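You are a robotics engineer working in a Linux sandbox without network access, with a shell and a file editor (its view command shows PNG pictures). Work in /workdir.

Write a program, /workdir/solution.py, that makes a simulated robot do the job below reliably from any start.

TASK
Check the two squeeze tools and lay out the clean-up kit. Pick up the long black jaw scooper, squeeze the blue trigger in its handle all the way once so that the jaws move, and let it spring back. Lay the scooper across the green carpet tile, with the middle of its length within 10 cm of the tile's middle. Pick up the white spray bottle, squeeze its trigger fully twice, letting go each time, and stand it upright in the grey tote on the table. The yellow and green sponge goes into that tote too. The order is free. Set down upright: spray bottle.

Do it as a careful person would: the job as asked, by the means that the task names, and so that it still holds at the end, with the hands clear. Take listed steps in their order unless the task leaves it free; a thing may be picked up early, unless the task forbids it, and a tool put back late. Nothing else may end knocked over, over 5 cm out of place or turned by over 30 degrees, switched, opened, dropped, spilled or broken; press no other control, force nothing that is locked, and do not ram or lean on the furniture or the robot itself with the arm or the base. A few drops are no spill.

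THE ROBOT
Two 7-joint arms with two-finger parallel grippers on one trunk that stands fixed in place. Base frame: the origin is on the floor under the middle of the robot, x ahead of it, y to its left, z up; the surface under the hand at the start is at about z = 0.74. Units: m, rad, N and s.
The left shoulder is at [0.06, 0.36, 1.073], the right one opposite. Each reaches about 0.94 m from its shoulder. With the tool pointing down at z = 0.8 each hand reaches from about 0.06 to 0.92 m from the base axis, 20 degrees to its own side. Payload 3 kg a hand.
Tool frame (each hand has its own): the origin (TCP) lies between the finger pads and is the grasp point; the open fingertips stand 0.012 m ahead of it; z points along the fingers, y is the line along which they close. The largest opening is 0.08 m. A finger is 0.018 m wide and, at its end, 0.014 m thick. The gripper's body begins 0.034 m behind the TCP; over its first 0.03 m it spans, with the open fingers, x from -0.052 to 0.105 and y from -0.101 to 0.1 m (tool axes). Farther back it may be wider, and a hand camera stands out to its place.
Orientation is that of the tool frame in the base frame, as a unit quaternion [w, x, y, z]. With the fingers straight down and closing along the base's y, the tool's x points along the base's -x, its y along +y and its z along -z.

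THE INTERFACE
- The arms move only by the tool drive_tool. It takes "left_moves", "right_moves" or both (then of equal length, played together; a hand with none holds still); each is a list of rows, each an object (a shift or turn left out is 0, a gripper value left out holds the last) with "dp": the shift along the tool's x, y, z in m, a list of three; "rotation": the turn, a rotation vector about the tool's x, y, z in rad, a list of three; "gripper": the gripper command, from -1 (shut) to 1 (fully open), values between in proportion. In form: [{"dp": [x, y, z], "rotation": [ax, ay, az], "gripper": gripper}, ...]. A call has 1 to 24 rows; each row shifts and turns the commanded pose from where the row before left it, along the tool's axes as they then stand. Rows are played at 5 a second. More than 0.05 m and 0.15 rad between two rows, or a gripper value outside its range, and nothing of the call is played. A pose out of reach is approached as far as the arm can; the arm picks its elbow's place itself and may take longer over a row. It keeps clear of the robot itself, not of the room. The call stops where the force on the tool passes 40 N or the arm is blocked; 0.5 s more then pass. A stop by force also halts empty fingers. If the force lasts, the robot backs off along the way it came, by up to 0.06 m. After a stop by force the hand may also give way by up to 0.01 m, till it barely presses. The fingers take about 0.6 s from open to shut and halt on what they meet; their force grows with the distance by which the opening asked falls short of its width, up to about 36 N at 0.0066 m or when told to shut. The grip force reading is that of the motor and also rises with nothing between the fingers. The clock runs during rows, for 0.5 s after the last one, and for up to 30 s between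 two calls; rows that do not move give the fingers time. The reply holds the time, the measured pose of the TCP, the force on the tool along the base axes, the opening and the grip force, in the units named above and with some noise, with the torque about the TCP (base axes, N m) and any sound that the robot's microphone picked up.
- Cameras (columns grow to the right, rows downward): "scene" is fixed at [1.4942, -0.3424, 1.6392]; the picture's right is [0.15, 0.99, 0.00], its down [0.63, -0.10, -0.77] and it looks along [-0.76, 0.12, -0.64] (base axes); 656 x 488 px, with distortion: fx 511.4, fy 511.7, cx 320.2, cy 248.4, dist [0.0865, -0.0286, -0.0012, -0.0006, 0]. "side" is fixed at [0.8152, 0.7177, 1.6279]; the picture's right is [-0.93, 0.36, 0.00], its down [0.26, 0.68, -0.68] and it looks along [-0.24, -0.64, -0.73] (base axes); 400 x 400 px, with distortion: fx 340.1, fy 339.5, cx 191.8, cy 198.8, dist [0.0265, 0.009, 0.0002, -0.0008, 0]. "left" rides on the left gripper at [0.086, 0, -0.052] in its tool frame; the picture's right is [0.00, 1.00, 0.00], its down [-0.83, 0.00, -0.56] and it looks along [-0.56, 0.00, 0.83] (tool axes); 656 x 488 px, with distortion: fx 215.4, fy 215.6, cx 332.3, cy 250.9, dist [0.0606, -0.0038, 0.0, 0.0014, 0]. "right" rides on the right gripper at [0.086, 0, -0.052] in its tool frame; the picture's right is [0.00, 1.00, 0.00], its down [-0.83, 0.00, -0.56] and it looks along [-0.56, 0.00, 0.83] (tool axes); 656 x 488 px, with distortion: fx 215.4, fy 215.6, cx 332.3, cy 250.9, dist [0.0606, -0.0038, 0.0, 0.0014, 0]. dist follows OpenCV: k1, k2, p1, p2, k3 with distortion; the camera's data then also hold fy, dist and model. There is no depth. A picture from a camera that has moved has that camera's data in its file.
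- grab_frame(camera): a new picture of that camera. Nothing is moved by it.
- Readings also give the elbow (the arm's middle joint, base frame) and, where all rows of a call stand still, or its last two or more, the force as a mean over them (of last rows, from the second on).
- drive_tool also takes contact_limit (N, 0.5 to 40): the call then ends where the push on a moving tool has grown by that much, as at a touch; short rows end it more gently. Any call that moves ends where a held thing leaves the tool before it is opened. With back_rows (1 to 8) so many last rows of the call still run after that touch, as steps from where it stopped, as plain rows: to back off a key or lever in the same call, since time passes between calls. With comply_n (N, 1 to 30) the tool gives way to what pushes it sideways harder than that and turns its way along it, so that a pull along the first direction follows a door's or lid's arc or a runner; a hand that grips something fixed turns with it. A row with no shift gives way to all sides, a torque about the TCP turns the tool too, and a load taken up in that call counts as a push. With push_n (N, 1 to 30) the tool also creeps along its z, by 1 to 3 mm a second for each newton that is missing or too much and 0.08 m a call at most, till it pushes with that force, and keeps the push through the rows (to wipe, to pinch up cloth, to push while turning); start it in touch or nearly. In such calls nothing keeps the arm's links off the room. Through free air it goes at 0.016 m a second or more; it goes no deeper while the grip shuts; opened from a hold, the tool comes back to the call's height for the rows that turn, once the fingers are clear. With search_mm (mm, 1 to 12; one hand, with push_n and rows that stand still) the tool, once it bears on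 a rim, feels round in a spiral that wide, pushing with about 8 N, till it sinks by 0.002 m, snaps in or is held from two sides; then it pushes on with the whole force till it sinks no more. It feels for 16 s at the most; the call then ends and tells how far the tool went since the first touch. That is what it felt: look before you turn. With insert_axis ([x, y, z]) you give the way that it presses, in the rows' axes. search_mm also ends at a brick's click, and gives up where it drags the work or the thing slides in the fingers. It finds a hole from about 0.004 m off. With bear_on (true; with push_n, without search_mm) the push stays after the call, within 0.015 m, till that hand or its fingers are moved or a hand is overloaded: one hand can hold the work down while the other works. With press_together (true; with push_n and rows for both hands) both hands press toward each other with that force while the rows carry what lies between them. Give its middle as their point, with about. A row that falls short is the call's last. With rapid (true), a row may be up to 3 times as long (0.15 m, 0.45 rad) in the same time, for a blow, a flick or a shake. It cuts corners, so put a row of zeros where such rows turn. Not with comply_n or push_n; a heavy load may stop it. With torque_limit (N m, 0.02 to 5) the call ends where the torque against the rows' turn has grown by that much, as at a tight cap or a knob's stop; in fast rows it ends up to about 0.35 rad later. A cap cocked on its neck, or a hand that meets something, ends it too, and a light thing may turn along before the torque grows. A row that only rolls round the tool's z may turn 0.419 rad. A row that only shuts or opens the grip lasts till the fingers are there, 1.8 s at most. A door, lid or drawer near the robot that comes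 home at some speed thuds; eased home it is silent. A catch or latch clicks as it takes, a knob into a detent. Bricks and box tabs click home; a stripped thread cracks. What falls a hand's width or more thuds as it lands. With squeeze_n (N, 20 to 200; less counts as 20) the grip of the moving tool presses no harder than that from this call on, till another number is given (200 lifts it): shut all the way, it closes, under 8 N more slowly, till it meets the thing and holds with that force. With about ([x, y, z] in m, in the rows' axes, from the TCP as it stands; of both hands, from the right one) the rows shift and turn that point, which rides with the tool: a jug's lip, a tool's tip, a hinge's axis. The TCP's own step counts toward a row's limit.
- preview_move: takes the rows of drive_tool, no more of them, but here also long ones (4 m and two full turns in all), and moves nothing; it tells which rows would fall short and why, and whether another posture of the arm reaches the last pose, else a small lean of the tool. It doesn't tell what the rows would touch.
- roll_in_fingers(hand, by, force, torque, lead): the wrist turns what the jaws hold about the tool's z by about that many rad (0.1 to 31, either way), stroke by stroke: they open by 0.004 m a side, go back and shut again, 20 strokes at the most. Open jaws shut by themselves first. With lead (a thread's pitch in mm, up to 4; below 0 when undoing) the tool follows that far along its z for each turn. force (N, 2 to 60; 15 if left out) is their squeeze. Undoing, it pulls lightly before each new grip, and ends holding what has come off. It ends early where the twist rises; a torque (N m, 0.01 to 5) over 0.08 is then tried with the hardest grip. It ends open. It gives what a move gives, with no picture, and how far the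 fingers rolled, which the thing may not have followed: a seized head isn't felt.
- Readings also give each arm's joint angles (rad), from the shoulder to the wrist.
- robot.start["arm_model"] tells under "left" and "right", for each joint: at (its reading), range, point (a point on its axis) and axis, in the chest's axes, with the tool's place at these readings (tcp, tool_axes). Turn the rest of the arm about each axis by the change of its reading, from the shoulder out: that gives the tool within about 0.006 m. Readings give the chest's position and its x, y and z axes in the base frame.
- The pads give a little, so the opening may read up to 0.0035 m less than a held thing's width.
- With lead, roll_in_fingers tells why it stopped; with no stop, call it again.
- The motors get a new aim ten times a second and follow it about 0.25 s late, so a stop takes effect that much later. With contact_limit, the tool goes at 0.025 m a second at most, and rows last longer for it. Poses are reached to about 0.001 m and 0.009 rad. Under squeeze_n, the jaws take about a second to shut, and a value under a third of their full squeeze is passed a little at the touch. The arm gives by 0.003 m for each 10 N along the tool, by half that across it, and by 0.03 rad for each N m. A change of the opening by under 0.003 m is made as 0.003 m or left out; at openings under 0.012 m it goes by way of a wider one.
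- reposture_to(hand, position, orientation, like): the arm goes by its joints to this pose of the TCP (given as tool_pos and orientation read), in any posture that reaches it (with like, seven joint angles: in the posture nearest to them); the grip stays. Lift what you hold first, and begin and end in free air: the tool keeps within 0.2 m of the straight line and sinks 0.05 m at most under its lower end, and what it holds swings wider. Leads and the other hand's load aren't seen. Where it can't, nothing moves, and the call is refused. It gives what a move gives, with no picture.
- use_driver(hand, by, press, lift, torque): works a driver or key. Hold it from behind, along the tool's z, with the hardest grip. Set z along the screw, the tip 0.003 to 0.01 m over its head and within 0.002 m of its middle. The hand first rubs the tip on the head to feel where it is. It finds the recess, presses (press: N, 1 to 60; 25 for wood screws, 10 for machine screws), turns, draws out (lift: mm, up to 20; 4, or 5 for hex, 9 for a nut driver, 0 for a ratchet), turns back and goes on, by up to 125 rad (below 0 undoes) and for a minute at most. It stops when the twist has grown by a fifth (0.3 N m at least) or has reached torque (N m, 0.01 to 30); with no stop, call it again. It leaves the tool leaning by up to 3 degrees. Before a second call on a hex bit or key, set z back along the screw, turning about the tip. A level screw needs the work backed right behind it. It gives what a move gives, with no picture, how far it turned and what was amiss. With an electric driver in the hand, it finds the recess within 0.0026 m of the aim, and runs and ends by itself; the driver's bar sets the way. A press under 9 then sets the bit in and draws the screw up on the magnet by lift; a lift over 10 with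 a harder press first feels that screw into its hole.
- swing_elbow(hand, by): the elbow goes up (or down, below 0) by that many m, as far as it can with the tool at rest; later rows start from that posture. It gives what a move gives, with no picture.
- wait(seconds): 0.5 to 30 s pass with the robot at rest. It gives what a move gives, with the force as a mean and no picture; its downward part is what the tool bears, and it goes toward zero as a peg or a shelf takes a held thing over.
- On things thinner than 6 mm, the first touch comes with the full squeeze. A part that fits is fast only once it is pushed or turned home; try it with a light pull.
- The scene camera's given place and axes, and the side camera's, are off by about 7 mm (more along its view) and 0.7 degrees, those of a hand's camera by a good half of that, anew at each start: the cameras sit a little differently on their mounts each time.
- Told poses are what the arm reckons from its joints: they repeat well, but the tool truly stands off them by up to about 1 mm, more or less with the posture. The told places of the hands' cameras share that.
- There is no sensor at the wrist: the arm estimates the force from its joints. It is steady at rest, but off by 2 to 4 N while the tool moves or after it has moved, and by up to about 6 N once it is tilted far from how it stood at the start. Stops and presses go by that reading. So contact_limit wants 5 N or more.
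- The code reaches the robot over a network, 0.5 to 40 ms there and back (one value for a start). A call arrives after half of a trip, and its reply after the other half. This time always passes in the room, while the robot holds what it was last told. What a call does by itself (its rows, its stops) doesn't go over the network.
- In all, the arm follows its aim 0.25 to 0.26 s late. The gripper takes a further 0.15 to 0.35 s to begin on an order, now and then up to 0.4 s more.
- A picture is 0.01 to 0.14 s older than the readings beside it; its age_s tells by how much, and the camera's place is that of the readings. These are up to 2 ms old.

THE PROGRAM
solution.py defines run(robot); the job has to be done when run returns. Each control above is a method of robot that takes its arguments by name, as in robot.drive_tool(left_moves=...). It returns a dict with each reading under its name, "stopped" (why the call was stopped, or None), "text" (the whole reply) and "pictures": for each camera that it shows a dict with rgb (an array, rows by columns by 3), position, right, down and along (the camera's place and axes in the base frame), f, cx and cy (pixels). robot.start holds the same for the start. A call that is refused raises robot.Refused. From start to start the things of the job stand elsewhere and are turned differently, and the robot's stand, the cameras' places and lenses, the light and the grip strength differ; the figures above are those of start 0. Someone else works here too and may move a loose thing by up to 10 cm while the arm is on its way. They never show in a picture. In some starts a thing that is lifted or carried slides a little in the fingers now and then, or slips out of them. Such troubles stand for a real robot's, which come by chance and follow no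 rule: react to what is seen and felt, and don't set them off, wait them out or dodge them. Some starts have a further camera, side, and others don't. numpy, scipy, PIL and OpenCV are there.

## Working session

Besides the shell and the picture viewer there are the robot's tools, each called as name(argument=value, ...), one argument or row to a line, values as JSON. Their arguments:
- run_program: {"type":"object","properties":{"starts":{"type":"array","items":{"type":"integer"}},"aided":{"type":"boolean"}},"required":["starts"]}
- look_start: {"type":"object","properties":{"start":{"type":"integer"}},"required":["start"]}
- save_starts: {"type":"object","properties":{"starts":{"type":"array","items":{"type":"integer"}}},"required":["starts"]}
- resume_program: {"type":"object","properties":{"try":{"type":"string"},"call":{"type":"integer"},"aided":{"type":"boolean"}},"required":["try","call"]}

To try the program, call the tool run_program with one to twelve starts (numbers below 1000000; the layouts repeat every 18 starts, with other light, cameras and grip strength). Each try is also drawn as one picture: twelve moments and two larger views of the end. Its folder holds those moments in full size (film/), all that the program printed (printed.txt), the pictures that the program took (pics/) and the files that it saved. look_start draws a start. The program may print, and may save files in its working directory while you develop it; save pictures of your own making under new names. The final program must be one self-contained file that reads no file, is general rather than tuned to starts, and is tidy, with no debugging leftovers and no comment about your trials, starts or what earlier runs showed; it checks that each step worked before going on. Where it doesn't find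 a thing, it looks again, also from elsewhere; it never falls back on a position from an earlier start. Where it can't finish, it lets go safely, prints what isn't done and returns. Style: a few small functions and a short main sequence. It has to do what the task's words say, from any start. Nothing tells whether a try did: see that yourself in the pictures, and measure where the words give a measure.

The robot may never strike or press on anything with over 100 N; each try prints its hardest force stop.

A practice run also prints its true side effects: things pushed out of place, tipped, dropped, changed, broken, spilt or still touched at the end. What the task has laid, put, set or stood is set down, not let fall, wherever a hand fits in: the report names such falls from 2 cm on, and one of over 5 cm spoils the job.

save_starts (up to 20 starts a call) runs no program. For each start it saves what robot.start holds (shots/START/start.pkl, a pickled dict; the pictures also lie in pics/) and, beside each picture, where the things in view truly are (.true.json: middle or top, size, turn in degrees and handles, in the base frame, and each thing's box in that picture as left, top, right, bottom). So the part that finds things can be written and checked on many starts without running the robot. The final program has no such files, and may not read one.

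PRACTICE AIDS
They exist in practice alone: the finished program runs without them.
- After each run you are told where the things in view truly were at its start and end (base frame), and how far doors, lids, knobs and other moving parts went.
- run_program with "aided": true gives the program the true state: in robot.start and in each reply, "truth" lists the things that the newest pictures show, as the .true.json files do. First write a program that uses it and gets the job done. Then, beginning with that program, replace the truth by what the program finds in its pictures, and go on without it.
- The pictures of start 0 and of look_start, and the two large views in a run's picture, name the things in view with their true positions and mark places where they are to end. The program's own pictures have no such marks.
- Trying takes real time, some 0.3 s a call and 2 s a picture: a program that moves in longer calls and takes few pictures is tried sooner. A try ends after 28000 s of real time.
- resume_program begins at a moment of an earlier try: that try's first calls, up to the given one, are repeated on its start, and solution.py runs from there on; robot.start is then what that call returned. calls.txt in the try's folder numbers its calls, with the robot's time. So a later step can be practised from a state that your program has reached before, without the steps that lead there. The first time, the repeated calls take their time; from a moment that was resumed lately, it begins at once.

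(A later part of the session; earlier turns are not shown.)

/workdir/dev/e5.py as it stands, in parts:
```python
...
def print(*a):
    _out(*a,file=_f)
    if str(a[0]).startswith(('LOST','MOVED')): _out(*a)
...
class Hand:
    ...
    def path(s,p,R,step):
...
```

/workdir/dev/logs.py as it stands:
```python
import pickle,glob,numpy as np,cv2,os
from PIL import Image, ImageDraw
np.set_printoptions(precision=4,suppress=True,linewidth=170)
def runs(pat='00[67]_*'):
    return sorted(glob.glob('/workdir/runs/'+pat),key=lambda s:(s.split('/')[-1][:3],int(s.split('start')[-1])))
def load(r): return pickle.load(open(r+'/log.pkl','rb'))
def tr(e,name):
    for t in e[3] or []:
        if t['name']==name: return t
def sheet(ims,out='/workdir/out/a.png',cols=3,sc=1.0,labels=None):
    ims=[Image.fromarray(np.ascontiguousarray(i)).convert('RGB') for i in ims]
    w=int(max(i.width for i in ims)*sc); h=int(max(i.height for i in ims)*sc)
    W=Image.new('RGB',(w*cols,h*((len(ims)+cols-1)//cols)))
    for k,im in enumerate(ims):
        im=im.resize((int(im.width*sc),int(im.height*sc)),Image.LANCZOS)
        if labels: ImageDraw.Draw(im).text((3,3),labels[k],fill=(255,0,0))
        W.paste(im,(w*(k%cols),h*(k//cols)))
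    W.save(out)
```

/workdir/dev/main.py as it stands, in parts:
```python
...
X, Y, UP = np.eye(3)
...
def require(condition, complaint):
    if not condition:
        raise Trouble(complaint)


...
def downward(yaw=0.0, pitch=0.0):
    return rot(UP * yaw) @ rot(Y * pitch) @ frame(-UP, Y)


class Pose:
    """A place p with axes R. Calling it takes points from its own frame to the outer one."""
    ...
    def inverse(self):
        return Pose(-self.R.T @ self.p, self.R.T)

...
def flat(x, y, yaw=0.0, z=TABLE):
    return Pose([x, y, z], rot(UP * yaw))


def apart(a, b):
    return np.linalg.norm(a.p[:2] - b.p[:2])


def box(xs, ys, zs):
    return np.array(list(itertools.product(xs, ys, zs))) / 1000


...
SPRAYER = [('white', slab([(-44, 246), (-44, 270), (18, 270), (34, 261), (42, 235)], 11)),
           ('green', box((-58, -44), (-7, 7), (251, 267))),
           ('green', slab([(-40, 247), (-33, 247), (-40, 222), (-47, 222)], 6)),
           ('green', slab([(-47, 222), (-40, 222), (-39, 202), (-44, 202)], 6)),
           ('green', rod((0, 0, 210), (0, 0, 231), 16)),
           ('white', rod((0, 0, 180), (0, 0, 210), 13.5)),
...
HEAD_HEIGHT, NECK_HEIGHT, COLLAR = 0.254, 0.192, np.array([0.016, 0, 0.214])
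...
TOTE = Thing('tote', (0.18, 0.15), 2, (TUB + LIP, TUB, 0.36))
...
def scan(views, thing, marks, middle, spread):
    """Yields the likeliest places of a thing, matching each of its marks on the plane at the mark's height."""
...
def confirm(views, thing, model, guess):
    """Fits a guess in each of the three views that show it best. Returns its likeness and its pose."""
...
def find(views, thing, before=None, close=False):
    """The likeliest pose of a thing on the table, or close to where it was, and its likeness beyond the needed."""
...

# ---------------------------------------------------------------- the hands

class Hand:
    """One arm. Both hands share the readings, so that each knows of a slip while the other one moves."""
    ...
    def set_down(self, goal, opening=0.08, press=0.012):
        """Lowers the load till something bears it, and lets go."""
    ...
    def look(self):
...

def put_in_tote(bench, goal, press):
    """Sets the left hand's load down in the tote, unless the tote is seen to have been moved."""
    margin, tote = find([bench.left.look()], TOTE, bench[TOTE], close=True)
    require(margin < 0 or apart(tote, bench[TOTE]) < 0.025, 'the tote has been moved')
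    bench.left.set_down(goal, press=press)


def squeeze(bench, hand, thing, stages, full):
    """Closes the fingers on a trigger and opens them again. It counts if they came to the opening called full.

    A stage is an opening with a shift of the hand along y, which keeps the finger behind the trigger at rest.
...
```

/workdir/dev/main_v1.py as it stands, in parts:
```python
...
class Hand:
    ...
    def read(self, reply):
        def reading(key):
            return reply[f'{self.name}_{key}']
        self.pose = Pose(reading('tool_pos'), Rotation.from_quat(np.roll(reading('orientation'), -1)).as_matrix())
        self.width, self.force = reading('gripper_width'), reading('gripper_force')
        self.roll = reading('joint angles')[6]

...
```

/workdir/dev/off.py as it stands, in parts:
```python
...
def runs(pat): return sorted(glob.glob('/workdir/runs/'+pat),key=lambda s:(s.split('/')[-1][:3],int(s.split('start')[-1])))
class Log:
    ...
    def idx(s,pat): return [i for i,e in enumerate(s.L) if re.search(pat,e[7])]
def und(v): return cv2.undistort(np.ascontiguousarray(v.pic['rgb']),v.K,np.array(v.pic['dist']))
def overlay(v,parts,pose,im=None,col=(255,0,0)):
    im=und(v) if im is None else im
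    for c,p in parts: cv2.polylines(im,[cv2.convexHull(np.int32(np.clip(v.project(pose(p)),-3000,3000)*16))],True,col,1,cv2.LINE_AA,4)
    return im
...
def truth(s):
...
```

```bash
cd /workdir && sed -n 660,960p solution.py; cat dev/mk.sh; ls runs/024_start50 runs/024_start50/pics; cat runs/024_start50/printed.txt
```

```text
        return np.minimum(np.subtract(room, 0.03), 0).sum() - 0.03 * apart(spot, flat(0.42, aside))
    return max((flat(x, y, np.pi) for x in (0.39, 0.42, 0.45) for y in aside + np.arange(-9, 4) / 50), key=merit)


def neck_grasp(bench, hand, fallen):
    """How a hand gets at the lying bottle's neck from above, and the room that it has there."""
    def pose(yaw, pitch, lean):
        return fallen * Pose(UP * 0.029, rot(X * lean) @ downward(yaw, pitch)) * Pose([0, 0, -0.008 * abs(lean)])

    def room(grasp):
        return min(arm_gap(hand, grasp, TOTE, bench[TOTE]), hand.reach_left(grasp) + 0.005, hand.roll_left(grasp) / 10)

    def merit(choice):
        return min(room(pose(*choice)), 0.02) + 0.001 * choice[0] - 0.01 * choice[1] - 0.02 * abs(choice[2])
    grasp = pose(*max(itertools.product((np.pi, 0), (0, 0.2), np.linspace(-0.5, 0.5, 9)), key=merit))
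    return grasp, room(grasp)


def raise_bottle(bench):
    """Stands a fallen bottle up again. Held by the neck, it tips till its head bears on the gripper."""
    hand = max((bench.left, bench.right), key=lambda h: min(neck_grasp(bench, h, bench[FALLEN])[1], 0.01))
    for distance in (0.3, 0.18):
        require(neck_grasp(bench, hand, bench[FALLEN])[1] > -0.005, 'no hand can get at the fallen bottle')
        bench.approach(hand, FALLEN, lambda f: neck_grasp(bench, hand, f)[0] * Pose([0, 0, -distance]))
    grasp = neck_grasp(bench, hand, bench[FALLEN])[0]
    toward = np.sign(grasp.R[:, 0] @ bench[FALLEN].R[:, 0])

    def over(spot, height, turn=1.25 + 0.1 * toward):
        heading = hand.bearing(spot) + hand.side * (np.pi + 0.4 if toward > 0 else -1.1)
        return Pose([*spot.p[:2], height], downward(heading, toward * turn))

    def backed_off(pose):
        return pose + unit(pose.R[:, 2] * [1, 1, 0]) * -0.08

    def room_for(spot):
        release = over(spot, TABLE + NECK_HEIGHT - 0.015)
        return min(arm_gap(hand, pose, TOTE, bench[TOTE]) for pose in (release, backed_off(release)))
    spot = free_spot(bench, room_for, -0.16 * hand.side)
    hand.grip(0.046)
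    bench.take(hand, FALLEN, grasp, 0.0, 0.029)
    for pose in (grasp.at_height(1.06), over(spot, 1.06, 0), over(spot, 1.06)):
        hand.carry(pose, slack=0.04)
    hand.set_down(over(spot, TABLE + NECK_HEIGHT), opening=0.043)
    for opening in (0.055, 0.08):
        hand.move(hand.pose + UP * -0.005)
        hand.grip(opening)
    hand.move(hand.pose + UP * -0.005)
    hand.move(backed_off(hand.pose), 0.01)
    bench.survey()


def none_fallen(bench):
    return not bench.sees(FALLEN)


def fetch_bottle(bench):
    """Takes the bottle by its head and brings it over a free spot. Returns that, and the hand's pose on the bottle."""
    hand = bench.left
    bottle = bench.approach(hand, BOTTLE, lambda b: head_grasp(hand, b) * Pose([0, 0, -0.115], rot(Y * 0.35)))
    spot = free_spot(bench, lambda s: low_way_gap(bench, bottle, s) + 0.015)
    grasp = head_grasp(hand, bottle)
    lift = UP * (0.06 if low_way_gap(bench, bottle, spot) > 0.005 else RIM - TABLE + 0.035)
    hold = bottle.inverse() * grasp
    bench.take(hand, BOTTLE, grasp, 0.0, 0.024)
    hand.carry(grasp + lift, 0.015)
    hand.carry(Pose((spot * hold).p, grasp.R) + lift)
    hand.carry(spot * hold + UP * 0.06)
    hand.way_back = [spot * hold, hand.pose]
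    return spot, hold


def inspect_bottle(bench, expected):
    """Looks at the held bottle with the right hand, and checks that it still hangs well in the left one."""
    bench.right.move(trigger_grasp(expected) * Pose([0, 0, -0.12]))
    bottle, likeness = fit(bench.right.look(), SPRAYER, expected, 'xzY', (14, 4))
    require(likeness > 0.15, 'the bottle is not to be seen in the hand')
    upright = bottle.R[2, 2] > np.cos(0.07)
    require(upright and abs(bottle.p[2] - expected.p[2]) < 0.009, 'the bottle slid in the fingers')
    return bottle


def trigger_grasp(bottle):
    return bottle * Pose(COLLAR - X * 0.032, frame(-Y, X))


def check_bottle(bench, expected):
    """Squeezes the held bottle's trigger with the right hand till it has gone all the way twice."""
    hand = bench.right
    beside = Pose(trigger_grasp(expected).p + [0, -0.22, 0.08], frame([0, 1, -1], -X))
    hand.travel(beside)
    bottle = inspect_bottle(bench, expected)
    while bench.squeezes[BOTTLE] < 2:
        hand.move(trigger_grasp(bottle), 0.015)
        all_the_way = squeeze(bench, hand, BOTTLE, ((0.064, 0.0), (0.060, 0.003), (0.0, 0.0055)), full=0.051)
        require(all_the_way, "the bottle's trigger did not go all the way")
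        bottle = inspect_bottle(bench, expected)
    hand.move(beside)
    hand.travel(hand.home)


def bottle_place(bench, hold):
    """Where the bottle stands clear of the tote's walls and the sponge, and the hand's pose high over that place."""
    hand, tote = bench.left, bench[TOTE]

    def over(place, lean):
        axis = np.cross(UP, unit((hand.shoulder - place.p) * [1, 1, 0]))
        return Pose([*place.p[:2], RIM + 0.03 + 0.05 * lean], rot(axis * lean) @ place.R) * hold

    def merit(choice):
        place, lean = choice
        base = outline(BOTTLE, place)
        room = [-gaps(base, TOTE, tote).max() - 0.018, gaps(base, SPONGE, bench.obstacle(SPONGE)).min(),
                hand.reach_left(over(place, lean)) + 0.015, hand.roll_left(place * hold) / 10]
        turn = abs(wrap(place.yaw - np.pi))
        return min(*room, 0.028) - 0.02 * lean - 0.002 * turn - 0.02 * apart(place, hand.pose)
    places = (tote * flat(x, y, yaw, TOTE_FLOOR - TABLE) for x in np.linspace(-0.112, 0.112, 11)
              for y in np.linspace(-0.096, 0.096, 13) for yaw in np.arange(4) * np.pi / 2)
    place, lean = max(itertools.product(places, (0, 0.08, 0.16)), key=merit)
    return place, over(place, lean)


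def do_bottle(bench):
    hand = bench.left
    _, hold = fetch_bottle(bench)
    check_bottle(bench, hand.pose * hold.inverse())
    place, over = bottle_place(bench, hold)
    hand.carry(hand.pose.at_height(over.p[2]), 0.035)
    hand.carry(over, 0.03)
    put_in_tote(bench, place * hold, press=0.012)
    bench.note_laid(BOTTLE, place.at_height(TABLE))
    bench.approach(hand, BOTTLE, lambda _: place * hold * Pose([0, 0, -0.115], rot(Y * 0.2)))


def bottle_done(bench):
    return bench.squeezes[BOTTLE] == 2 and BOTTLE in bench.laid and in_tote(bench, BOTTLE)


# ---------------------------------------------------------------- the sponge

def sponge_grasp(bench, sponge):
    hand = bench.left

    def merit(choice):
        grasp = sponge * Pose(UP * 0.024, downward(*choice))
        room = [arm_gap(hand, grasp, TOTE, bench[TOTE]), hand.reach_left(grasp), hand.roll_left(grasp) / 20]
        return min(*room, 0.03) - 0.03 * abs(choice[1]) + 0.001 * hand.roll_left(grasp)
    return sponge * Pose(UP * 0.024, downward(*max(itertools.product((0, np.pi), (0, -0.15, 0.15)), key=merit)))


def sponge_release(bench):
    """The hand's pose for setting the sponge down near the tote's middle, as clear of the walls as can be."""
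    hand, tote = bench.left, bench[TOTE]

    def pose(x, y, yaw, pitch):
        return tote * Pose([x, y, TOTE_FLOOR - TABLE + 0.026 + 0.04 * abs(pitch)], downward(yaw, pitch))

    def merit(choice):
        release = pose(*choice)
        room = [arm_gap(hand, release, TOTE, tote), hand.reach_left(release) + 0.01, hand.roll_left(release) / 20]
        return min(room) - 0.03 * abs(choice[3]) - 0.1 * np.hypot(*choice[:2])
    shifts = np.linspace(-0.04, 0.04, 9)
    return pose(*max(itertools.product(shifts, shifts, np.arange(4) * np.pi / 2, (0, -0.1, -0.2)), key=merit))


def bottle_gap(bench, *poses):
    return min(arm_gap(bench.left, pose, BOTTLE, bench.obstacle(BOTTLE)) for pose in poses)


def do_sponge(bench):
    hand, release = bench.left, sponge_release(bench)
    if bottle_gap(bench, sponge_grasp(bench, bench[SPONGE]), release) < 0.05:
        spot, hold = fetch_bottle(bench)
        hand.set_down(spot * hold)
        bench.seen[BOTTLE] = spot
        hand.withdraw()
    sponge = bench.approach(hand, SPONGE, lambda s: sponge_grasp(bench, s).at_height(1.06) * Pose(R=rot(Y * 0.25)))
    grasp = sponge_grasp(bench, sponge)
    require(bottle_gap(bench, grasp) > 0.02, "the bottle is in the sponge's way")
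    require(arm_gap(hand, grasp, TOTE, bench[TOTE]) > -0.02, "the tote's wall is in the sponge's way")
    bench.take(hand, SPONGE, grasp, 0.048, 0.048)
    hand.carry(grasp.at_height(1.07), 0.035)
    hand.carry(release.at_height(1.07), 0.035)
    put_in_tote(bench, release, press=0.0)
    bench.note_laid(SPONGE, flat(*release.p[:2], release.yaw))
    bench.approach(hand, SPONGE, lambda _: release.at_height(1.06) * Pose(R=rot(Y * 0.25)))


def sponge_done(bench):
    return SPONGE in bench.laid and in_tote(bench, SPONGE)


# ---------------------------------------------------------------- the scooper

def crossbar_grasp(scooper):
    return scooper * SCOOPER_AT_REST * CROSSBAR


def hook(along, height, tilt):
    """The left hand's pose in the scooper's frame, given the tip of the finger that goes behind the trigger."""
    return Pose([along, 0, height], rot(Y * -tilt) @ frame(-UP, X)) * Pose([0, 0.04, -0.012])


def squeeze_spot(bench):
    """Where the scooper is held in the air, so that the left hand gets at its handle clear of tote and bottle."""
    def merit(spot):
        pose = spot * SCOOPER_AT_REST * hook(-0.06, -0.012, 0)
        room = [arm_gap(bench.left, pose, thing, bench.obstacle(thing)) for thing in (TOTE, BOTTLE)]
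        room += [bench.left.reach_left(pose), gaps(outline(SCOOPER, spot), TOTE, bench[TOTE]).min()]
        return min(*room, 0.05) - 0.05 * apart(spot, bench[TILE])
    return max((flat(x, y, np.pi / 2, TABLE + 0.11) for x in (0.41, 0.45, 0.49) for y in np.arange(-0.56, -0.4, 0.02)),
               key=merit)


def find_handle(bench):
    """Measures the held scooper's handle with the left hand, first from above and then from close by."""
    expected = handle = bench.right.pose * CROSSBAR.inverse()
    for height, go in ((0.2, bench.left.travel), (0.09, bench.left.move)):
        go(handle * Pose([-0.05, -0.03, height], frame(-UP, X) @ rot(Y * 0.25)))
        handle, likeness = fit(bench.left.look(), HANDLE, handle, 'xyzYZ', (10, 3))
        require(likeness > 0.18 and np.linalg.norm(handle.p - expected.p) < 0.03, 'the scooper slid in the fingers')
    return handle


def check_scooper(bench):
    """The handle is wider than the fingers open, so one finger hooks the trigger and draws it in a little first."""
    hand, handle = bench.left, find_handle(bench)
    way = [handle * hook(*stage) for stage in ((-0.078, 0.03, 0.3), (-0.078, -0.005, 0.3), (-0.06, -0.006, 0.3))]
    for pose, step in zip(way, (0.03, 0.01, 0.005)):
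        hand.move(pose, step)
    hand.move(handle * hook(-0.061, -0.012, 0), 0.005)
    stages = ((0.072, 0.0), (0.066, 0.002), (0.06, 0.005), (0.0, 0.009))
    all_the_way = squeeze(bench, hand, SCOOPER, stages, full=0.048)
    for pose in (way[2], handle * hook(-0.076, -0.002, 0.3), way[0]):
        hand.move(pose, 0.006)
    require(all_the_way, "the scooper's trigger did not go all the way")


def scooper_place(bench, tile):
    """Over the tile's middle and clear of the tote, turned if need be to keep the jaws off the table's edges."""
    def merit(place):
        jaws, grip = place([[-0.34, 0, 0], [0.33, 0, 0]])
        room = gaps(outline(SCOOPER, place), TOTE, bench[TOTE]).min()
        overhangs = [RIGHT_LIMIT - jaws[1], NEAR_LIMIT + 0.07 - jaws[0], (NEAR_LIMIT - grip[0]) / 10]
        outward = np.maximum(overhangs, 0).sum()
        return 4 * min(room, 0.04) - 2 * outward - 0.5 * apart(place, tile) - 0.06 * abs(place.yaw - np.pi / 2)
    choices = itertools.product(np.linspace(-0.024, 0.024, 5), (-0.025, 0, 0.025), np.linspace(-0.5, 1.0, 16))
    return max((flat(*tile.p[:2], np.pi / 2 + turn) * flat(x, y, z=0) for x, y, turn in choices), key=merit)


def do_scooper(bench):
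    hand, spot = bench.right, squeeze_spot(bench)
    origin = bench.approach(hand, SCOOPER, lambda s: crossbar_grasp(s) * Pose([0, 0, -0.22], rot(Y * 0.3)))
    hand.grip(0.04)
    bench.take(hand, SCOOPER, crossbar_grasp(origin), 0.0, 0.01)
    hand.carry(hand.pose + UP * 0.11, 0.015)
    if not bench.squeezes[SCOOPER]:
        hand.carry(crossbar_grasp(spot))
        check_scooper(bench)
    bench.relocate(bench.left.look_from([0.47, -0.03, 1.25], bench[TILE].p[:2]), TILE)
    place = scooper_place(bench, bench[TILE])
    hand.carry(crossbar_grasp(place) + UP * 0.08)
    hand.set_down(crossbar_grasp(place), opening=0.04)
    bench.note_laid(SCOOPER, place)
    bench.survey()


def scooper_done(bench):
    centred = bench.sees(SCOOPER, TILE) and apart(bench[SCOOPER], bench[TILE]) < 0.05
    return bench.squeezes[SCOOPER] and SCOOPER in bench.laid and centred


# ---------------------------------------------------------------- the job

STEPS = (('standing the fallen spray bottle up', raise_bottle, none_fallen),
         ('putting the sponge into the tote', do_sponge, sponge_done),
         ('squeezing the spray bottle twice and standing it in the tote', do_bottle, bottle_done),
         ('squeezing the scooper once and laying it across the tile', do_scooper, scooper_done))


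def work(bench, tries):
    """Does the steps whose results are not to be seen yet, each a few times at most."""
    bench.survey()
    while due := [step for _, step, done in STEPS if not done(bench) and tries[step] < TRIES]:
        tries[due[0]] += 1
        due[0](bench)
        bench.withdraw()


def run(robot):
    bench, tries = Bench(robot), Counter()
    for _ in range(TRIES * len(STEPS)):
        try:
            work(bench, tries)
            break
        except (Trouble, robot.Refused) as trouble:
            print(f'Trouble: {trouble}')
    bench.withdraw()
    undone = [aim for aim, _, done in STEPS if not done(bench)]
    print('NOT DONE: ' + '; '.join(undone) if undone else 'The job is done.')
#!/bin/sh
cd /workdir; if [ "$1" = final ]; then cp dev/main.py solution.py; else cat dev/main.py dev/harness.py > solution.py; fi; python -m py_compile solution.py; rm -rf __pycache__
runs/024_start50:
calls.txt
film
film.png
pics
printed.txt
solution.py

runs/024_start50/pics:
000_left.json
000_left.png
000_right.json
000_right.png
000_scene.json
000_scene.png
000_side.json
000_side.png
005_right.json
005_right.png
007_right.json
007_right.png
010_right.json
010_right.png
013_left.json
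013_left.png
016_left.json
016_left.png
018_left.json
018_left.png
023_left.json
023_left.png
044_left.json
044_left.png
053_left.json
053_left.png
069_right.json
069_right.png
071_right.json
071_right.png
074_right.json
074_right.png
077_left.json
077_left.png
079_left.json
079_left.png
082_left.json
082_left.png
087_left.json
087_left.png
095_left.json
095_left.png
103_left.json
103_left.png
112_left.json
112_left.png
122_right.json
122_right.png
132_right.json
132_right.png
142_right.json
142_right.png
148_left.json
148_left.png
156_left.json
156_left.png
163_right.json
163_right.png
173_left.json
173_left.png
175_left.json
175_left.png
195_left.json
195_left.png
209_right.json
209_right.png
211_right.json
211_right.png
213_right.json
213_right.png
216_left.json
216_left.png
219_left.json
219_left.png
221_left.json
221_left.png
Trouble: the tote has been moved
The job is done.
```

View /workdir/runs/024_start50/pics/053_left.png

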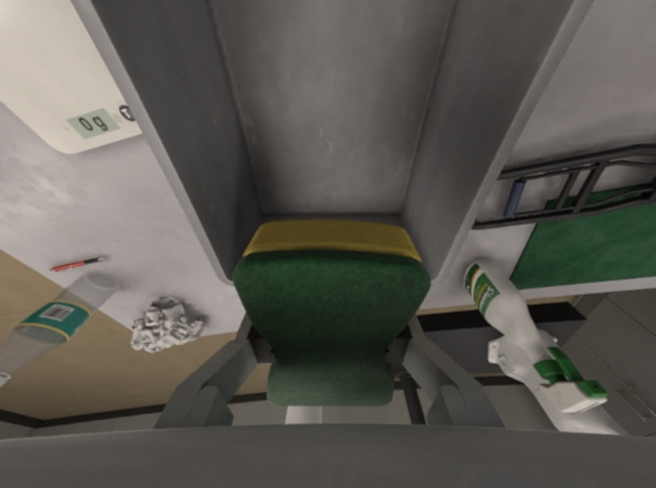

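```bash
cd /workdir && sed -n 1,125p runs/024_start50/calls.txt | cut -c1-150; cat runs/024_start50/pics/053_left.json; cat dev/off.py; cat dev/harness.py
```

```text
1 2.4 s drive_tool
2 4.7 s drive_tool
3 7.4 s drive_tool
4 7.4 s grab_frame
5 9.8 s drive_tool
6 9.8 s grab_frame
7 13.6 s drive_tool
8 13.7 s grab_frame
9 15.6 s drive_tool
10 18.6 s drive_tool
11 18.6 s grab_frame
12 20.4 s drive_tool
13 20.5 s grab_frame
14 23.1 s drive_tool
15 23.1 s grab_frame
16 25.2 s drive_tool
17 34.7 s drive_tool
18 34.8 s grab_frame
19 39.4 s drive_tool
20 41.3 s drive_tool
21 43.7 s drive_tool
22 45.0 s drive_tool
23 48.8 s drive_tool
24 52.9 s drive_tool
25 54.6 s drive_tool
26 56.8 s drive_tool
27 57.9 s drive_tool
28 60.4 s drive_tool
29 61.7 s drive_tool
30 62.5 s drive_tool
31 67.7 s drive_tool
32 69.8 s drive_tool
33 70.6 s drive_tool
34 70.6 s grab_frame
35 81.7 s drive_tool
36 83.6 s drive_tool
37 84.7 s drive_tool
38 86.1 s drive_tool
39 88.4 s drive_tool
40 93.1 s drive_tool
41 93.1 s grab_frame
42 94.3 s drive_tool
43 98.8 s drive_tool
44 108.7 s drive_tool
45 112.0 s drive_tool
46 112.7 s drive_tool
47 114.9 s drive_tool
48 116.2 s drive_tool
49 118.1 s drive_tool
50 119.9 s drive_tool
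51 121.6 s drive_tool
52 123.8 s drive_tool
53 123.8 s grab_frame
54 125.9 s drive_tool
55 125.9 s grab_frame
56 129.1 s drive_tool
57 129.1 s grab_frame
58 130.4 s drive_tool
59 133.9 s drive_tool
60 134.0 s grab_frame
61 135.7 s drive_tool
62 135.8 s grab_frame
63 139.1 s drive_tool
64 139.1 s grab_frame
65 140.3 s drive_tool
66 150.2 s drive_tool
67 150.9 s drive_tool
68 150.9 s grab_frame
69 162.1 s drive_tool
70 164.0 s drive_tool
71 166.1 s drive_tool
72 168.5 s drive_tool
73 173.1 s drive_tool
74 173.1 s grab_frame
75 184.5 s drive_tool
76 186.4 s drive_tool
77 188.6 s drive_tool
78 191.1 s drive_tool
79 192.4 s drive_tool
80 193.3 s drive_tool
81 193.4 s grab_frame
82 194.8 s drive_tool
83 195.6 s drive_tool
84 200.9 s drive_tool
85 201.7 s drive_tool
86 207.0 s drive_tool
87 207.9 s drive_tool
88 208.0 s grab_frame
89 211.9 s drive_tool
90 213.8 s drive_tool
91 216.3 s drive_tool
92 217.9 s drive_tool
93 219.4 s drive_tool
94 220.1 s drive_tool
95 224.8 s drive_tool
96 226.6 s drive_tool
97 226.6 s grab_frame
98 229.0 s drive_tool
99 231.2 s drive_tool
100 232.3 s drive_tool
101 233.4 s drive_tool
102 235.2 s drive_tool
103 237.5 s drive_tool
104 238.4 s drive_tool
105 239.6 s drive_tool
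106 239.6 s grab_frame
107 241.8 s drive_tool
108 244.0 s drive_tool
109 245.1 s drive_tool
110 246.8 s drive_tool
111 248.5 s drive_tool
112 250.7 s drive_tool
113 251.6 s drive_tool
114 252.9 s drive_tool
115 252.9 s grab_frame
116 255.5 s drive_tool
117 259.4 s drive_tool
118 261.2 s drive_tool
119 264.4 s drive_tool
120 264.4 s grab_frame
121 272.4 s drive_tool
122 274.7 s drive_tool
123 275.8 s drive_tool
124 277.9 s drive_tool
125 279.0 s drive_tool
{"position": [0.8679, 0.1103, 1.1113], "right": [-0.1881, -0.9821, 0.0016], "down": [-0.7521, 0.1451, 0.6428], "along": [-0.6316, 0.1197, -0.766], "f": 215.4, "cx": 332.3, "cy": 250.9, "fy": 215.6, "dist": [0.0606, -0.0038, 0.0, 0.0014, 0], "model": "radial", "age_s": 0.028}"""offline helpers for harness logs"""
import sys; sys.path.insert(0,'/workdir/dev')
import main as m, pickle, glob, re, numpy as np, cv2
from main import *
from logs import sheet
from scipy.spatial.transform import Rotation
np.set_printoptions(precision=3,suppress=True,linewidth=200)
def runs(pat): return sorted(glob.glob('/workdir/runs/'+pat),key=lambda s:(s.split('/')[-1][:3],int(s.split('start')[-1])))
class Log:
    def __init__(s,name):
        s.path=name if '/' in name else '/workdir/runs/'+name; s.L=pickle.load(open(s.path+'/log.pkl','rb')); s.start=int(s.path.split('start')[-1])
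        s.st=pickle.load(open(f'/workdir/shots/{s.start%18}/start.pkl','rb')); s.hands={}; s.cache={}
    def view(s,i):
        if i in s.cache: return s.cache[i]
        n,cam,pic,truth,pos,q,w,who=s.L[i]
        if cam not in s.hands:
            s.hands[cam]=Hand(None,cam,{}); j=[k for k,e in enumerate(s.L) if e[1]==cam][0]
            if j!=i: s.view(j)
        h=s.hands[cam]; h.readings.update({cam+'_tool_pos':pos,cam+'_orientation':q,cam+'_gripper_width':w})
        class RR:
            def grab_frame(_,camera): return {'pictures':{camera:pic}}
        h.robot=RR(); v=h.look(); v.pic=pic; v.tool=h.pose; s.cache[i]=v; return v
    def idx(s,pat): return [i for i,e in enumerate(s.L) if re.search(pat,e[7])]
def und(v): return cv2.undistort(np.ascontiguousarray(v.pic['rgb']),v.K,np.array(v.pic['dist']))
def overlay(v,parts,pose,im=None,col=(255,0,0)):
    im=und(v) if im is None else im
    for c,p in parts: cv2.polylines(im,[cv2.convexHull(np.int32(np.clip(v.project(pose(p)),-3000,3000)*16))],True,col,1,cv2.LINE_AA,4)
    return im
import json
def truth(s):
    th={}
    for f in glob.glob(f'/workdir/shots/{s%18}/pics/*.true.json'):
        for t in json.load(open(f))['things']: th[t['name']]=t
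    o={}
    for T,n in((TOTE,'grey tote'),(TILE,'carpet tile'),(BOTTLE,'spray bottle')): o[T]=flat(*th[n]['centre'][:2],np.radians(th[n]['yaw']))
    o[SCOOPER]=flat(th['jaw scooper']['centre'][0]+.001,th['jaw scooper']['centre'][1]-.04,np.radians(92))
    c=np.array(th['sponge']['corners']); d=sorted([c[1]-c[0],c[2]-c[1]],key=np.linalg.norm)[1]; o[SPONGE]=flat(*th['sponge']['centre'][:2],np.arctan2(d[1],d[0]))
    return o
def ok(T,a,b,tol=.02): return apart(a,b)<tol and abs(wrap(T.sides*(a.yaw-b.yaw)))/T.sides<.25


# ---- development logging
import pickle as _pk, time as _tm, traceback as _tb, sys as _sys
np.set_printoptions(precision=3, suppress=True, linewidth=200)
_log = open('log.txt', 'w'); _L = []; _T = [0.0]
def _say(*a): print('%6.1f' % _T[0], *a, file=_log, flush=True)
def _who(): return '>'.join(f.name for f in _tb.extract_stack()[:-2] if f.name not in ('run', '<module>', 'attempt', 'drive', '_run', 'wrapped') and 'solution' in f.filename)[-48:]
class _Robot:
    def __init__(s, r): s.r = r; s.start = r.start; s.Refused = r.Refused; s.last = r.start; s.n = 0
    def __getattr__(s, k):
        def wrapped(**kw):
            rep = getattr(s.r, k)(**kw); s.n += 1
            if k == 'grab_frame':
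                h = kw['camera']; _L.append((s.n, h, rep['pictures'][h], rep.get('truth'), s.last.get(h + '_tool_pos'), s.last.get(h + '_orientation'), s.last.get(h + '_gripper_width'), _who()))
                _say('#%d' % s.n, 'pic', len(_L) - 1, h, _who())
            elif 'left_tool_pos' in rep:
                s.last = rep; _T[0] = rep['time_s']; h = 'right' if 'right_moves' in kw or kw.get('hand') == 'right' else 'left'
                _say('#%d' % s.n, h[0], _who(), np.array(rep[h + '_tool_pos']), 'w%.4f' % rep[h + '_gripper_width'], 'g%.0f' % rep[h + '_gripper_force'], 'F', np.round(rep[h + '_wrist_force']).astype(int), 'q', np.round(rep[h + '_joint angles'], 1), ('!! ' + rep['stopped'].split('): ')[-1][:48]) if rep['stopped'] else '', rep.get('heard') or '')
            return rep
        return wrapped
_fit = fit
def fit(view, parts, pose, free='xyZ', blurs=(8, 4)):
    p, q = _fit(view, parts, pose, free, blurs)
    if free != 'xyZ': _say('   fit', free, 'd', (pose.inverse() * p).p * 1000, 'rot', np.degrees(Rotation.from_matrix(pose.R.T @ p.R).as_rotvec()).round(1), 'q%.2f' % q)
    return p, q
_Q = []; _find = find; _confirm = confirm
def confirm(*a):
    r = _confirm(*a); _Q.append(r); return r
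def find(views, thing, before=None, close=False):
    _Q.clear(); g, p = _find(views, thing, before, close)
    same = lambda o: apart(o, p) < .02 and abs(wrap(thing.sides * (o.yaw - p.yaw))) < .4
    _say('   find', thing.name, p.p[:2], round(float(np.degrees(p.yaw))), 'moved %.3f' % apart(p, before) if before else '', 'margin %.2f' % g, 'q %.2f other %.2f' % (max(q for q, o in _Q if same(o)), max([q for q, o in _Q if not same(o)], default=0)))
    return g, p
_require = require
def require(c, complaint):
    if not c: _say('TROUBLE', complaint)
    _require(c, complaint)
_run = run
def run(robot):
    try: _run(_Robot(robot))
    finally:
        _say('END cpu', _tm.process_time()); _pk.dump(_L, open('log.pkl', 'wb'))
```

```bash
cd /workdir && cat > dev/t_alarm.py <<'E'
from off import *
import os
def load(path):
    p=json.load(open(path[:-4]+'.json')); p['rgb']=cv2.imread(path)[...,::-1].copy(); return p
def tool_of(pic):
    cam=Pose(pic['position'],np.transpose([pic[k] for k in('right','down','along')]))
    return cam
def views_of(run):
    files=sorted(f for f in glob.glob(run+'/pics/*.png') if re.search(r'/\d+_(left|right).png',f))
    hands={}; rel={}; out={}
    for f in files:
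        n,cam=os.path.basename(f)[:-4].split('_'); pic=load(f); c=tool_of(pic)
        if n=='000':
            continue
        if cam not in rel:
            c0=tool_of(load(run+f'/pics/000_{cam}.png'))
            R=downward(); 
            # the camera's place in the tool frame, from the start picture
            rel[cam]=Pose([0.086,0,-0.052],R.T@c0.R)
            hands[cam]=Hand(None,cam,{})
        t=c*rel[cam].inverse(); q=np.roll(Rotation.from_matrix(t.R).as_quat(),1)
        out[int(n)]=(cam,pic,t.p,q)
    def view(n,w=0.08):
        cam,pic,pos,q=out[n]; h=hands[cam]
        h.readings.update({cam+'_tool_pos':pos,cam+'_orientation':q,cam+'_gripper_width':w})
        class RR:
            def grab_frame(_,camera): return {'pictures':{camera:pic}}
        h.robot=RR(); v=h.look(); v.pic=pic; v.tool=h.pose; return v
    return out,view
if __name__=='__main__':
    run='/workdir/runs/024_start50'
    out,view=views_of(run); ns=sorted(out)
    vs=[view(n) for n in ns[:6]]
    g,tote=find(vs,TOTE); print('survey',g,tote.p,np.degrees(tote.yaw),'truth',truth(50)[TOTE].p,np.degrees(truth(50)[TOTE].yaw))
    ims=[]
    for n,w in((53,0.048),(103,0.048),(95,0.048)):
        v=view(n,w)
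        model,marks,needed=TOTE.looks[0]
        im=und(v)
        for k,guess in enumerate([tote,*scan([v],TOTE,marks,tote.p,(.12,.12))]):
            q,p=confirm([v],TOTE,model,guess); print(n,k,'q%.2f'%q,p.p[:2],round(np.degrees(p.yaw)),'moved %.3f'%apart(p,tote))
        g,p=find([v],TOTE,tote,True); print(n,'margin',g,apart(p,tote))
        overlay(v,model,tote,im,(0,255,0)); overlay(v,model,p,im,(255,0,0)); ims.append(im)
    cv2.imwrite('/workdir/out/alarm.png',np.hstack(ims[:2])[...,::-1])
E
cd dev && python t_alarm.py
```

```text
survey 0.13275468 [0.818 0.119 0.74 ] 168.83791733844853 truth [0.82  0.118 0.74 ] 168.0
53 0 q0.27 [0.817 0.12 ] 169 moved 0.001
53 1 q0.26 [0.726 0.137] 169 moved 0.094
53 2 q0.22 [0.913 0.101] 169 moved 0.097
53 3 q0.32 [0.748 0.133] 169 moved 0.071
53 4 q0.27 [0.814 0.12 ] 169 moved 0.004
53 margin 0.021257218 0.07114523165382812
103 0 q0.38 [0.816 0.12 ] 169 moved 0.002
103 1 q0.38 [0.817 0.12 ] 169 moved 0.001
103 2 q0.33 [0.855 0.113] 169 moved 0.038
103 3 q0.30 [0.771 0.129] 169 moved 0.048
103 4 q0.38 [0.82  0.119] 169 moved 0.002
103 margin 0.116801746 0.0021590326360866473
95 0 q0.26 [0.811 0.121] 169 moved 0.007
95 1 q0.21 [0.914 0.102] 170 moved 0.098
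95 2 q0.24 [0.724 0.138] 169 moved 0.096
95 3 q0.31 [0.742 0.135] 169 moved 0.077
95 4 q0.29 [0.846 0.114] 169 moved 0.028
95 margin 0.009379443 0.0773249794508624
```

View /workdir/out/alarm.png

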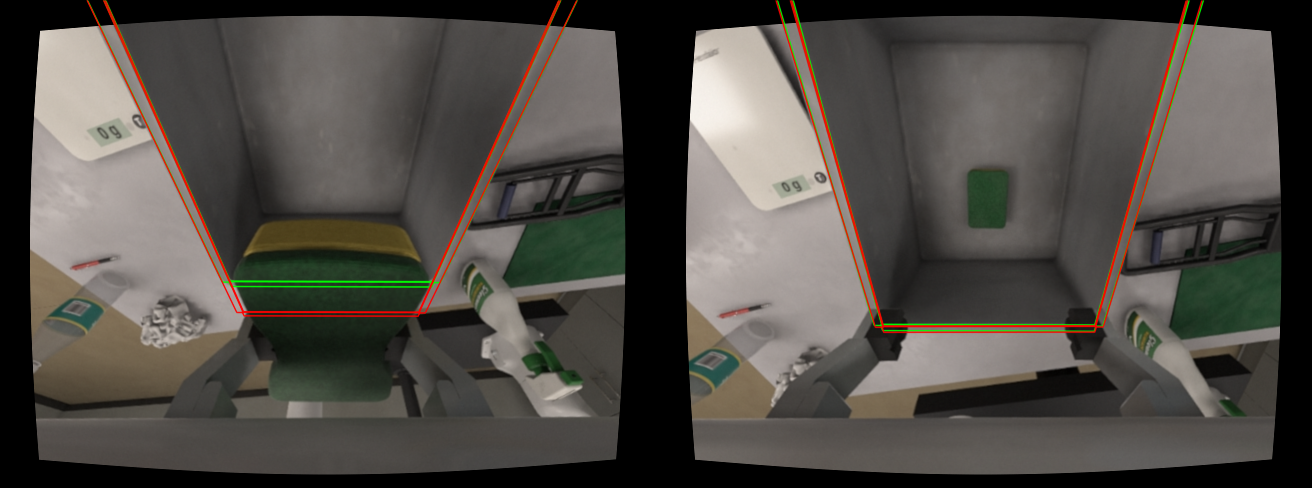

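```bash
cd /workdir && cat > dev/t_alarm2.py <<'E'
from off import *
from t_alarm import views_of
from multiprocessing import Pool
import sys
cv2.setNumThreads(1)
SP=box((-50,50),(-36,36),(-14,30))
def cases(r):
    L=Log(r); o=[]
    for i in L.idx('put_in_tote'):
        if 'approach' in L.L[i][7]: continue
        o.append((r,i))
    return o
def one(c):
    r,i=c; L=Log(r); v=L.view(i); w=L.L[i][6]; kind='sponge' if w>0.035 else 'bottle'
    tote=truth(L.start)[TOTE]; rng=np.random.default_rng(i+L.start); res=[]
    model,marks,needed=TOTE.looks[0]
    for hide in (0,1):
        if hide:
            if kind=='sponge': v.hide(v.tool(SP))
            else:
                for yaw in (0,np.pi):
                    hold=Pose(UP*HEAD_HEIGHT,downward(yaw))
                    for _,p in SPRAYER: v.hide((v.tool*hold.inverse())(p))
        def test(prior):
            fs=[confirm([v],TOTE,model,g) for g in [prior,*scan([v],TOTE,marks,prior.p,(.12,.12))]]
            return max([q for q,p in fs if apart(p,prior)<.025],default=0),max([q for q,p in fs if apart(p,prior)>=.025],default=0)
        rng=np.random.default_rng(i+L.start)
        res.append([test(tote)]+[test(tote+np.r_[d*np.cos(a),d*np.sin(a),0]) for d,a in zip((.05,.07,.09),rng.uniform(0,6.28,3))])
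    return r.split('/')[-1],i,kind,np.array(res)
if __name__=='__main__':
    cs=[c for r in runs('017_*')+runs('022_*')+runs('023_*') for c in cases(r)]
    print(len(cs))
    with Pool(4) as p: R=p.map(one,cs)
    pickle.dump(R,open('/workdir/out/alarm.pkl','wb'))
    for n,i,k,a in R: print(n,i,k,'plain here %.2f else %.2f | hidden here %.2f else %.2f'%(*a[0,0],*a[1,0]),'| moved',' '.join('%.2f/%.2f'%tuple(x) for x in a[1,1:]))
E
cd dev && nproc && time python t_alarm2.py
```

```text
2
59
017_start7 8 sponge plain here 0.31 else 0.28 | hidden here 0.38 else 0.38 | moved 0.00/0.38 0.03/0.39 0.04/0.39
017_start7 14 bottle plain here 0.34 else 0.00 | hidden here 0.40 else 0.00 | moved 0.30/0.41 0.03/0.41 0.13/0.42
017_start11 7 sponge plain here 0.24 else 0.23 | hidden here 0.30 else 0.30 | moved 0.01/0.30 0.13/0.31 0.24/0.31
017_start11 13 bottle plain here 0.27 else 0.00 | hidden here 0.29 else 0.00 | moved 0.00/0.29 0.05/0.29 0.04/0.30
017_start12 7 sponge plain here 0.48 else 0.36 | hidden here 0.53 else 0.52 | moved 0.05/0.52 0.03/0.52 0.07/0.53
017_start12 13 bottle plain here 0.47 else 0.32 | hidden here 0.53 else 0.35 | moved 0.06/0.53 0.25/0.53 0.17/0.53
017_start19 7 sponge plain here 0.27 else 0.23 | hidden here 0.28 else 0.28 | moved 0.00/0.28 0.15/0.28 0.00/0.28
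017_start19 13 bottle plain here 0.38 else 0.32 | hidden here 0.42 else 0.33 | moved 0.00/0.41 0.29/0.41 0.06/0.41
017_start22 7 sponge plain here 0.26 else 0.29 | hidden here 0.36 else 0.36 | moved 0.01/0.36 0.00/0.37 0.05/0.36
017_start22 13 bottle plain here 0.32 else 0.22 | hidden here 0.34 else 0.25 | moved 0.00/0.34 0.08/0.35 0.00/0.35
017_start23 7 sponge plain here 0.35 else 0.28 | hidden here 0.48 else 0.00 | moved 0.45/0.48 0.08/0.47 0.00/0.48
017_start23 13 bottle plain here 0.31 else 0.00 | hidden here 0.34 else 0.00 | moved 0.29/0.33 0.14/0.33 0.04/0.33
017_start24 8 sponge plain here 0.23 else 0.22 | hidden here 0.30 else 0.27 | moved 0.00/0.30 0.04/0.30 0.05/0.31
017_start24 14 bottle plain here 0.28 else 0.15 | hidden here 0.30 else 0.14 | moved 0.06/0.29 0.28/0.30 0.14/0.31
017_start25 8 sponge plain here 0.15 else 0.16 | hidden here 0.19 else 0.19 | moved 0.19/0.18 0.00/0.18 0.00/0.20
017_start25 14 bottle plain here 0.32 else 0.00 | hidden here 0.36 else 0.00 | moved 0.07/0.36 0.00/0.36 0.00/0.36
017_start27 7 sponge plain here 0.29 else 0.19 | hidden here 0.35 else 0.30 | moved 0.01/0.35 0.01/0.35 0.00/0.35
017_start27 13 bottle plain here 0.32 else 0.28 | hidden here 0.35 else 0.27 | moved 0.20/0.35 0.01/0.34 0.02/0.34
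017_start28 8 sponge plain here 0.27 else 0.24 | hidden here 0.31 else 0.32 | moved 0.26/0.32 0.09/0.32 0.00/0.32
017_start28 28 bottle plain here 0.30 else 0.22 | hidden here 0.34 else 0.25 | moved 0.18/0.34 0.00/0.34 0.00/0.34
017_start30 7 sponge plain here 0.43 else 0.35 | hidden here 0.48 else 0.48 | moved 0.48/0.46 0.03/0.48 0.06/0.48
017_start31 13 sponge plain here 0.31 else 0.34 | hidden here 0.41 else 0.41 | moved 0.01/0.41 0.33/0.41 0.03/0.41
017_start31 26 bottle plain here 0.28 else 0.17 | hidden here 0.30 else 0.24 | moved 0.18/0.29 0.07/0.30 0.03/0.30
022_start32 8 sponge plain here 0.27 else 0.26 | hidden here 0.33 else 0.33 | moved 0.02/0.33 0.03/0.33 0.30/0.34
022_start32 14 bottle plain here 0.39 else 0.30 | hidden here 0.43 else 0.34 | moved 0.01/0.44 0.00/0.47 0.00/0.41
022_start33 8 sponge plain here 0.34 else 0.29 | hidden here 0.40 else 0.39 | moved 0.39/0.40 0.08/0.40 0.02/0.39
022_start33 14 bottle plain here 0.44 else 0.22 | hidden here 0.48 else 0.24 | moved 0.12/0.47 0.12/0.48 0.16/0.48
022_start34 14 sponge plain here 0.21 else 0.15 | hidden here 0.25 else 0.25 | moved 0.09/0.26 0.04/0.25 0.05/0.26
022_start34 28 bottle plain here 0.30 else 0.25 | hidden here 0.31 else 0.24 | moved 0.01/0.31 0.16/0.32 0.00/0.31
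022_start35 7 sponge plain here 0.30 else 0.27 | hidden here 0.37 else 0.35 | moved 0.05/0.36 0.01/0.36 0.04/0.36
022_start35 13 bottle plain here 0.40 else 0.29 | hidden here 0.43 else 0.34 | moved 0.00/0.42 0.00/0.43 0.19/0.43
022_start36 8 sponge plain here 0.24 else 0.27 | hidden here 0.32 else 0.31 | moved 0.01/0.32 0.01/0.31 0.01/0.32
022_start36 14 bottle plain here 0.36 else 0.33 | hidden here 0.42 else 0.35 | moved 0.10/0.42 0.00/0.41 0.00/0.41
022_start37 7 sponge plain here 0.26 else 0.25 | hidden here 0.35 else 0.35 | moved 0.00/0.34 0.26/0.35 0.06/0.34
022_start37 13 bottle plain here 0.38 else 0.32 | hidden here 0.41 else 0.33 | moved 0.10/0.41 0.05/0.41 0.02/0.41
022_start38 7 sponge plain here 0.28 else 0.16 | hidden here 0.33 else 0.32 | moved 0.03/0.34 0.01/0.34 0.13/0.34
022_start38 27 bottle plain here 0.39 else 0.29 | hidden here 0.45 else 0.38 | moved 0.32/0.46 0.24/0.46 0.03/0.46
022_start39 7 sponge plain here 0.22 else 0.14 | hidden here 0.27 else 0.24 | moved 0.00/0.27 0.02/0.28 0.10/0.27
022_start39 13 bottle plain here 0.39 else 0.22 | hidden here 0.43 else 0.28 | moved 0.00/0.42 0.02/0.42 0.00/0.42
022_start40 7 sponge plain here 0.30 else 0.17 | hidden here 0.39 else 0.21 | moved 0.20/0.39 0.00/0.39 0.00/0.39
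022_start40 13 bottle plain here 0.23 else 0.13 | hidden here 0.24 else 0.00 | moved 0.06/0.25 0.14/0.25 0.00/0.24
022_start41 7 sponge plain here 0.32 else 0.31 | hidden here 0.44 else 0.45 | moved 0.02/0.45 0.09/0.45 0.08/0.45
022_start41 20 bottle plain here 0.36 else 0.24 | hidden here 0.39 else 0.25 | moved 0.00/0.38 0.21/0.38 0.00/0.38
022_start42 8 sponge plain here 0.20 else 0.12 | hidden here 0.27 else 0.22 | moved 0.17/0.27 0.00/0.27 0.04/0.26
022_start42 14 bottle plain here 0.27 else 0.19 | hidden here 0.31 else 0.25 | moved 0.20/0.31 0.11/0.30 0.12/0.30
022_start43 8 sponge plain here 0.27 else 0.27 | hidden here 0.34 else 0.34 | moved 0.01/0.33 0.02/0.34 0.27/0.33
022_start43 14 bottle plain here 0.36 else 0.00 | hidden here 0.39 else 0.00 | moved 0.00/0.40 0.00/0.39 0.00/0.39
023_start44 8 sponge plain here 0.31 else 0.27 | hidden here 0.39 else 0.38 | moved 0.03/0.38 0.03/0.39 0.03/0.39
023_start44 14 bottle plain here 0.42 else 0.27 | hidden here 0.45 else 0.34 | moved 0.00/0.46 0.00/0.46 0.17/0.45
023_start45 7 sponge plain here 0.25 else 0.18 | hidden here 0.33 else 0.31 | moved 0.01/0.33 0.04/0.32 0.00/0.32
023_start45 13 bottle plain here 0.31 else 0.26 | hidden here 0.33 else 0.25 | moved 0.28/0.33 0.04/0.33 0.04/0.33
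023_start46 14 sponge plain here 0.18 else 0.21 | hidden here 0.25 else 0.26 | moved 0.02/0.26 0.00/0.27 0.00/0.26
023_start46 20 bottle plain here 0.39 else 0.29 | hidden here 0.42 else 0.32 | moved 0.32/0.42 0.12/0.42 0.00/0.42
023_start47 7 sponge plain here 0.20 else 0.20 | hidden here 0.25 else 0.26 | moved 0.21/0.26 0.04/0.26 0.03/0.26
023_start47 13 bottle plain here 0.35 else 0.19 | hidden here 0.44 else 0.26 | moved 0.26/0.44 0.14/0.44 -0.00/0.44
023_start48 7 sponge plain here 0.33 else 0.32 | hidden here 0.45 else 0.44 | moved 0.03/0.46 0.03/0.44 0.27/0.46
023_start48 27 bottle plain here 0.46 else 0.30 | hidden here 0.51 else 0.32 | moved 0.20/0.50 0.08/0.50 0.04/0.50
023_start49 19 sponge plain here 0.39 else 0.32 | hidden here 0.43 else 0.41 | moved 0.02/0.42 0.01/0.42 0.00/0.42
023_start49 25 bottle plain here 0.28 else 0.21 | hidden here 0.32 else 0.23 | moved 0.00/0.33 0.07/0.32 0.00/0.32
real	1m1.687s
user	1m59.489s
sys	0m1.329s
```

```bash
cd /workdir && python - <<'E'
import pickle,numpy as np
R=pickle.load(open('out/alarm.pkl','rb'))
a=np.array([r[3] for r in R])[:,0]
d=a[...,1]-np.maximum(a[...,0],.05)
print('in place: largest lead of another place',np.sort(d[:,0])[-6:].round(2))
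print('moved 5/7/9 cm: noticed by the new rule',(d[:,1:]>.12).mean(0).round(2),'by the old rule',((a[:,1:,1]>.3)&(a[:,1:,1]>a[:,1:,0]+.04)).mean(0).round(2))
s=open('dev/main.py').read()
old=s[s.index('def find(views'):s.index('# ---------------------------------------------------------------- the hands')]
new='''def candidates(views, thing, before, close):
    """Yields poses of a thing on the table, or close to where it was, each after its likeness beyond the needed."""
    area = (before.p, (0.12, 0.12)) if close else ((0.64, -0.1), (0.42, 0.68))
    for model, marks, needed in thing.looks:
        for guess in filter(None, [before, *scan(views, thing, marks, *area)]):
            likeness, pose = confirm(views, thing, model, guess)
            yield likeness - needed + 0.06 * close + 0.04 * (guess is before), pose


def find(views, thing, before=None, close=False):
    return max(candidates(views, thing, before, close), key=lambda candidate: candidate[0])


'''
s=s.replace(old,new)
old=s[s.index('def put_in_tote'):s.index('    bench.left.set_down(goal, press=press)')]
new='''def put_in_tote(bench, goal, press):
    """Sets the left hand's load down in the tote, unless the tote is seen much better at another place.

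    The load hides part of the rim, so that places along the walls in view look much alike.
    """
    here, elsewhere = [-0.25], [-0.25]
    for margin, pose in candidates([bench.left.look()], TOTE, bench[TOTE], close=True):
        (here if apart(pose, bench[TOTE]) < 0.025 else elsewhere).append(margin)
    require(max(elsewhere) < max(here) + 0.12, 'the tote has been moved')
'''
s=s.replace(old,new)
open('dev/main.py','w').write(s)
E
cp dev/main.py dev/main_v5.py
cat > dev/t_alarm3.py <<'E'
from off import *
from t_alarm import views_of
from t_alarm2 import cases
from multiprocessing import Pool
cv2.setNumThreads(1)
def lead(v,tote):
    here,elsewhere=[-.25],[-.25]
    for g,p in candidates([v],TOTE,tote,True): (here if apart(p,tote)<.025 else elsewhere).append(g)
    return max(elsewhere)-max(here)
def one(c):
    r,i=c; L=Log(r); v=L.view(i); tote=truth(L.start)[TOTE]; rng=np.random.default_rng(i+L.start)
    return [lead(v,tote*flat(*rng.normal(0,.004,2),rng.normal(0,.015),0)) for _ in range(4)]
if __name__=='__main__':
    out,view=views_of('/workdir/runs/024_start50'); ns=sorted(out); [view(n) for n in ns[:6]]
    print('start 50',[round(float(lead(view(n,.048),truth(50)[TOTE])),2) for n in (53,95)])
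    cs=[c for r in runs('017_*')+runs('022_*')+runs('023_*') for c in cases(r)]
    with Pool(2) as p: R=np.array(p.map(one,cs))
    print(R.size,np.sort(R.ravel())[-12:].round(2))
E
cd dev && python t_alarm3.py; awk 'length>120' main.py
```

```text
in place: largest lead of another place [-0.    0.01  0.02  0.02  0.03  0.03]
moved 5/7/9 cm: noticed by the new rule [0.73 0.88 0.93] by the old rule [0.56 0.58 0.53]
start 50 [-0.01, -0.01]
236 [-0.01 -0.01 -0.01 -0.01 -0.01 -0.01 -0.01 -0.01 -0.01 -0.   -0.    0.  ]
```

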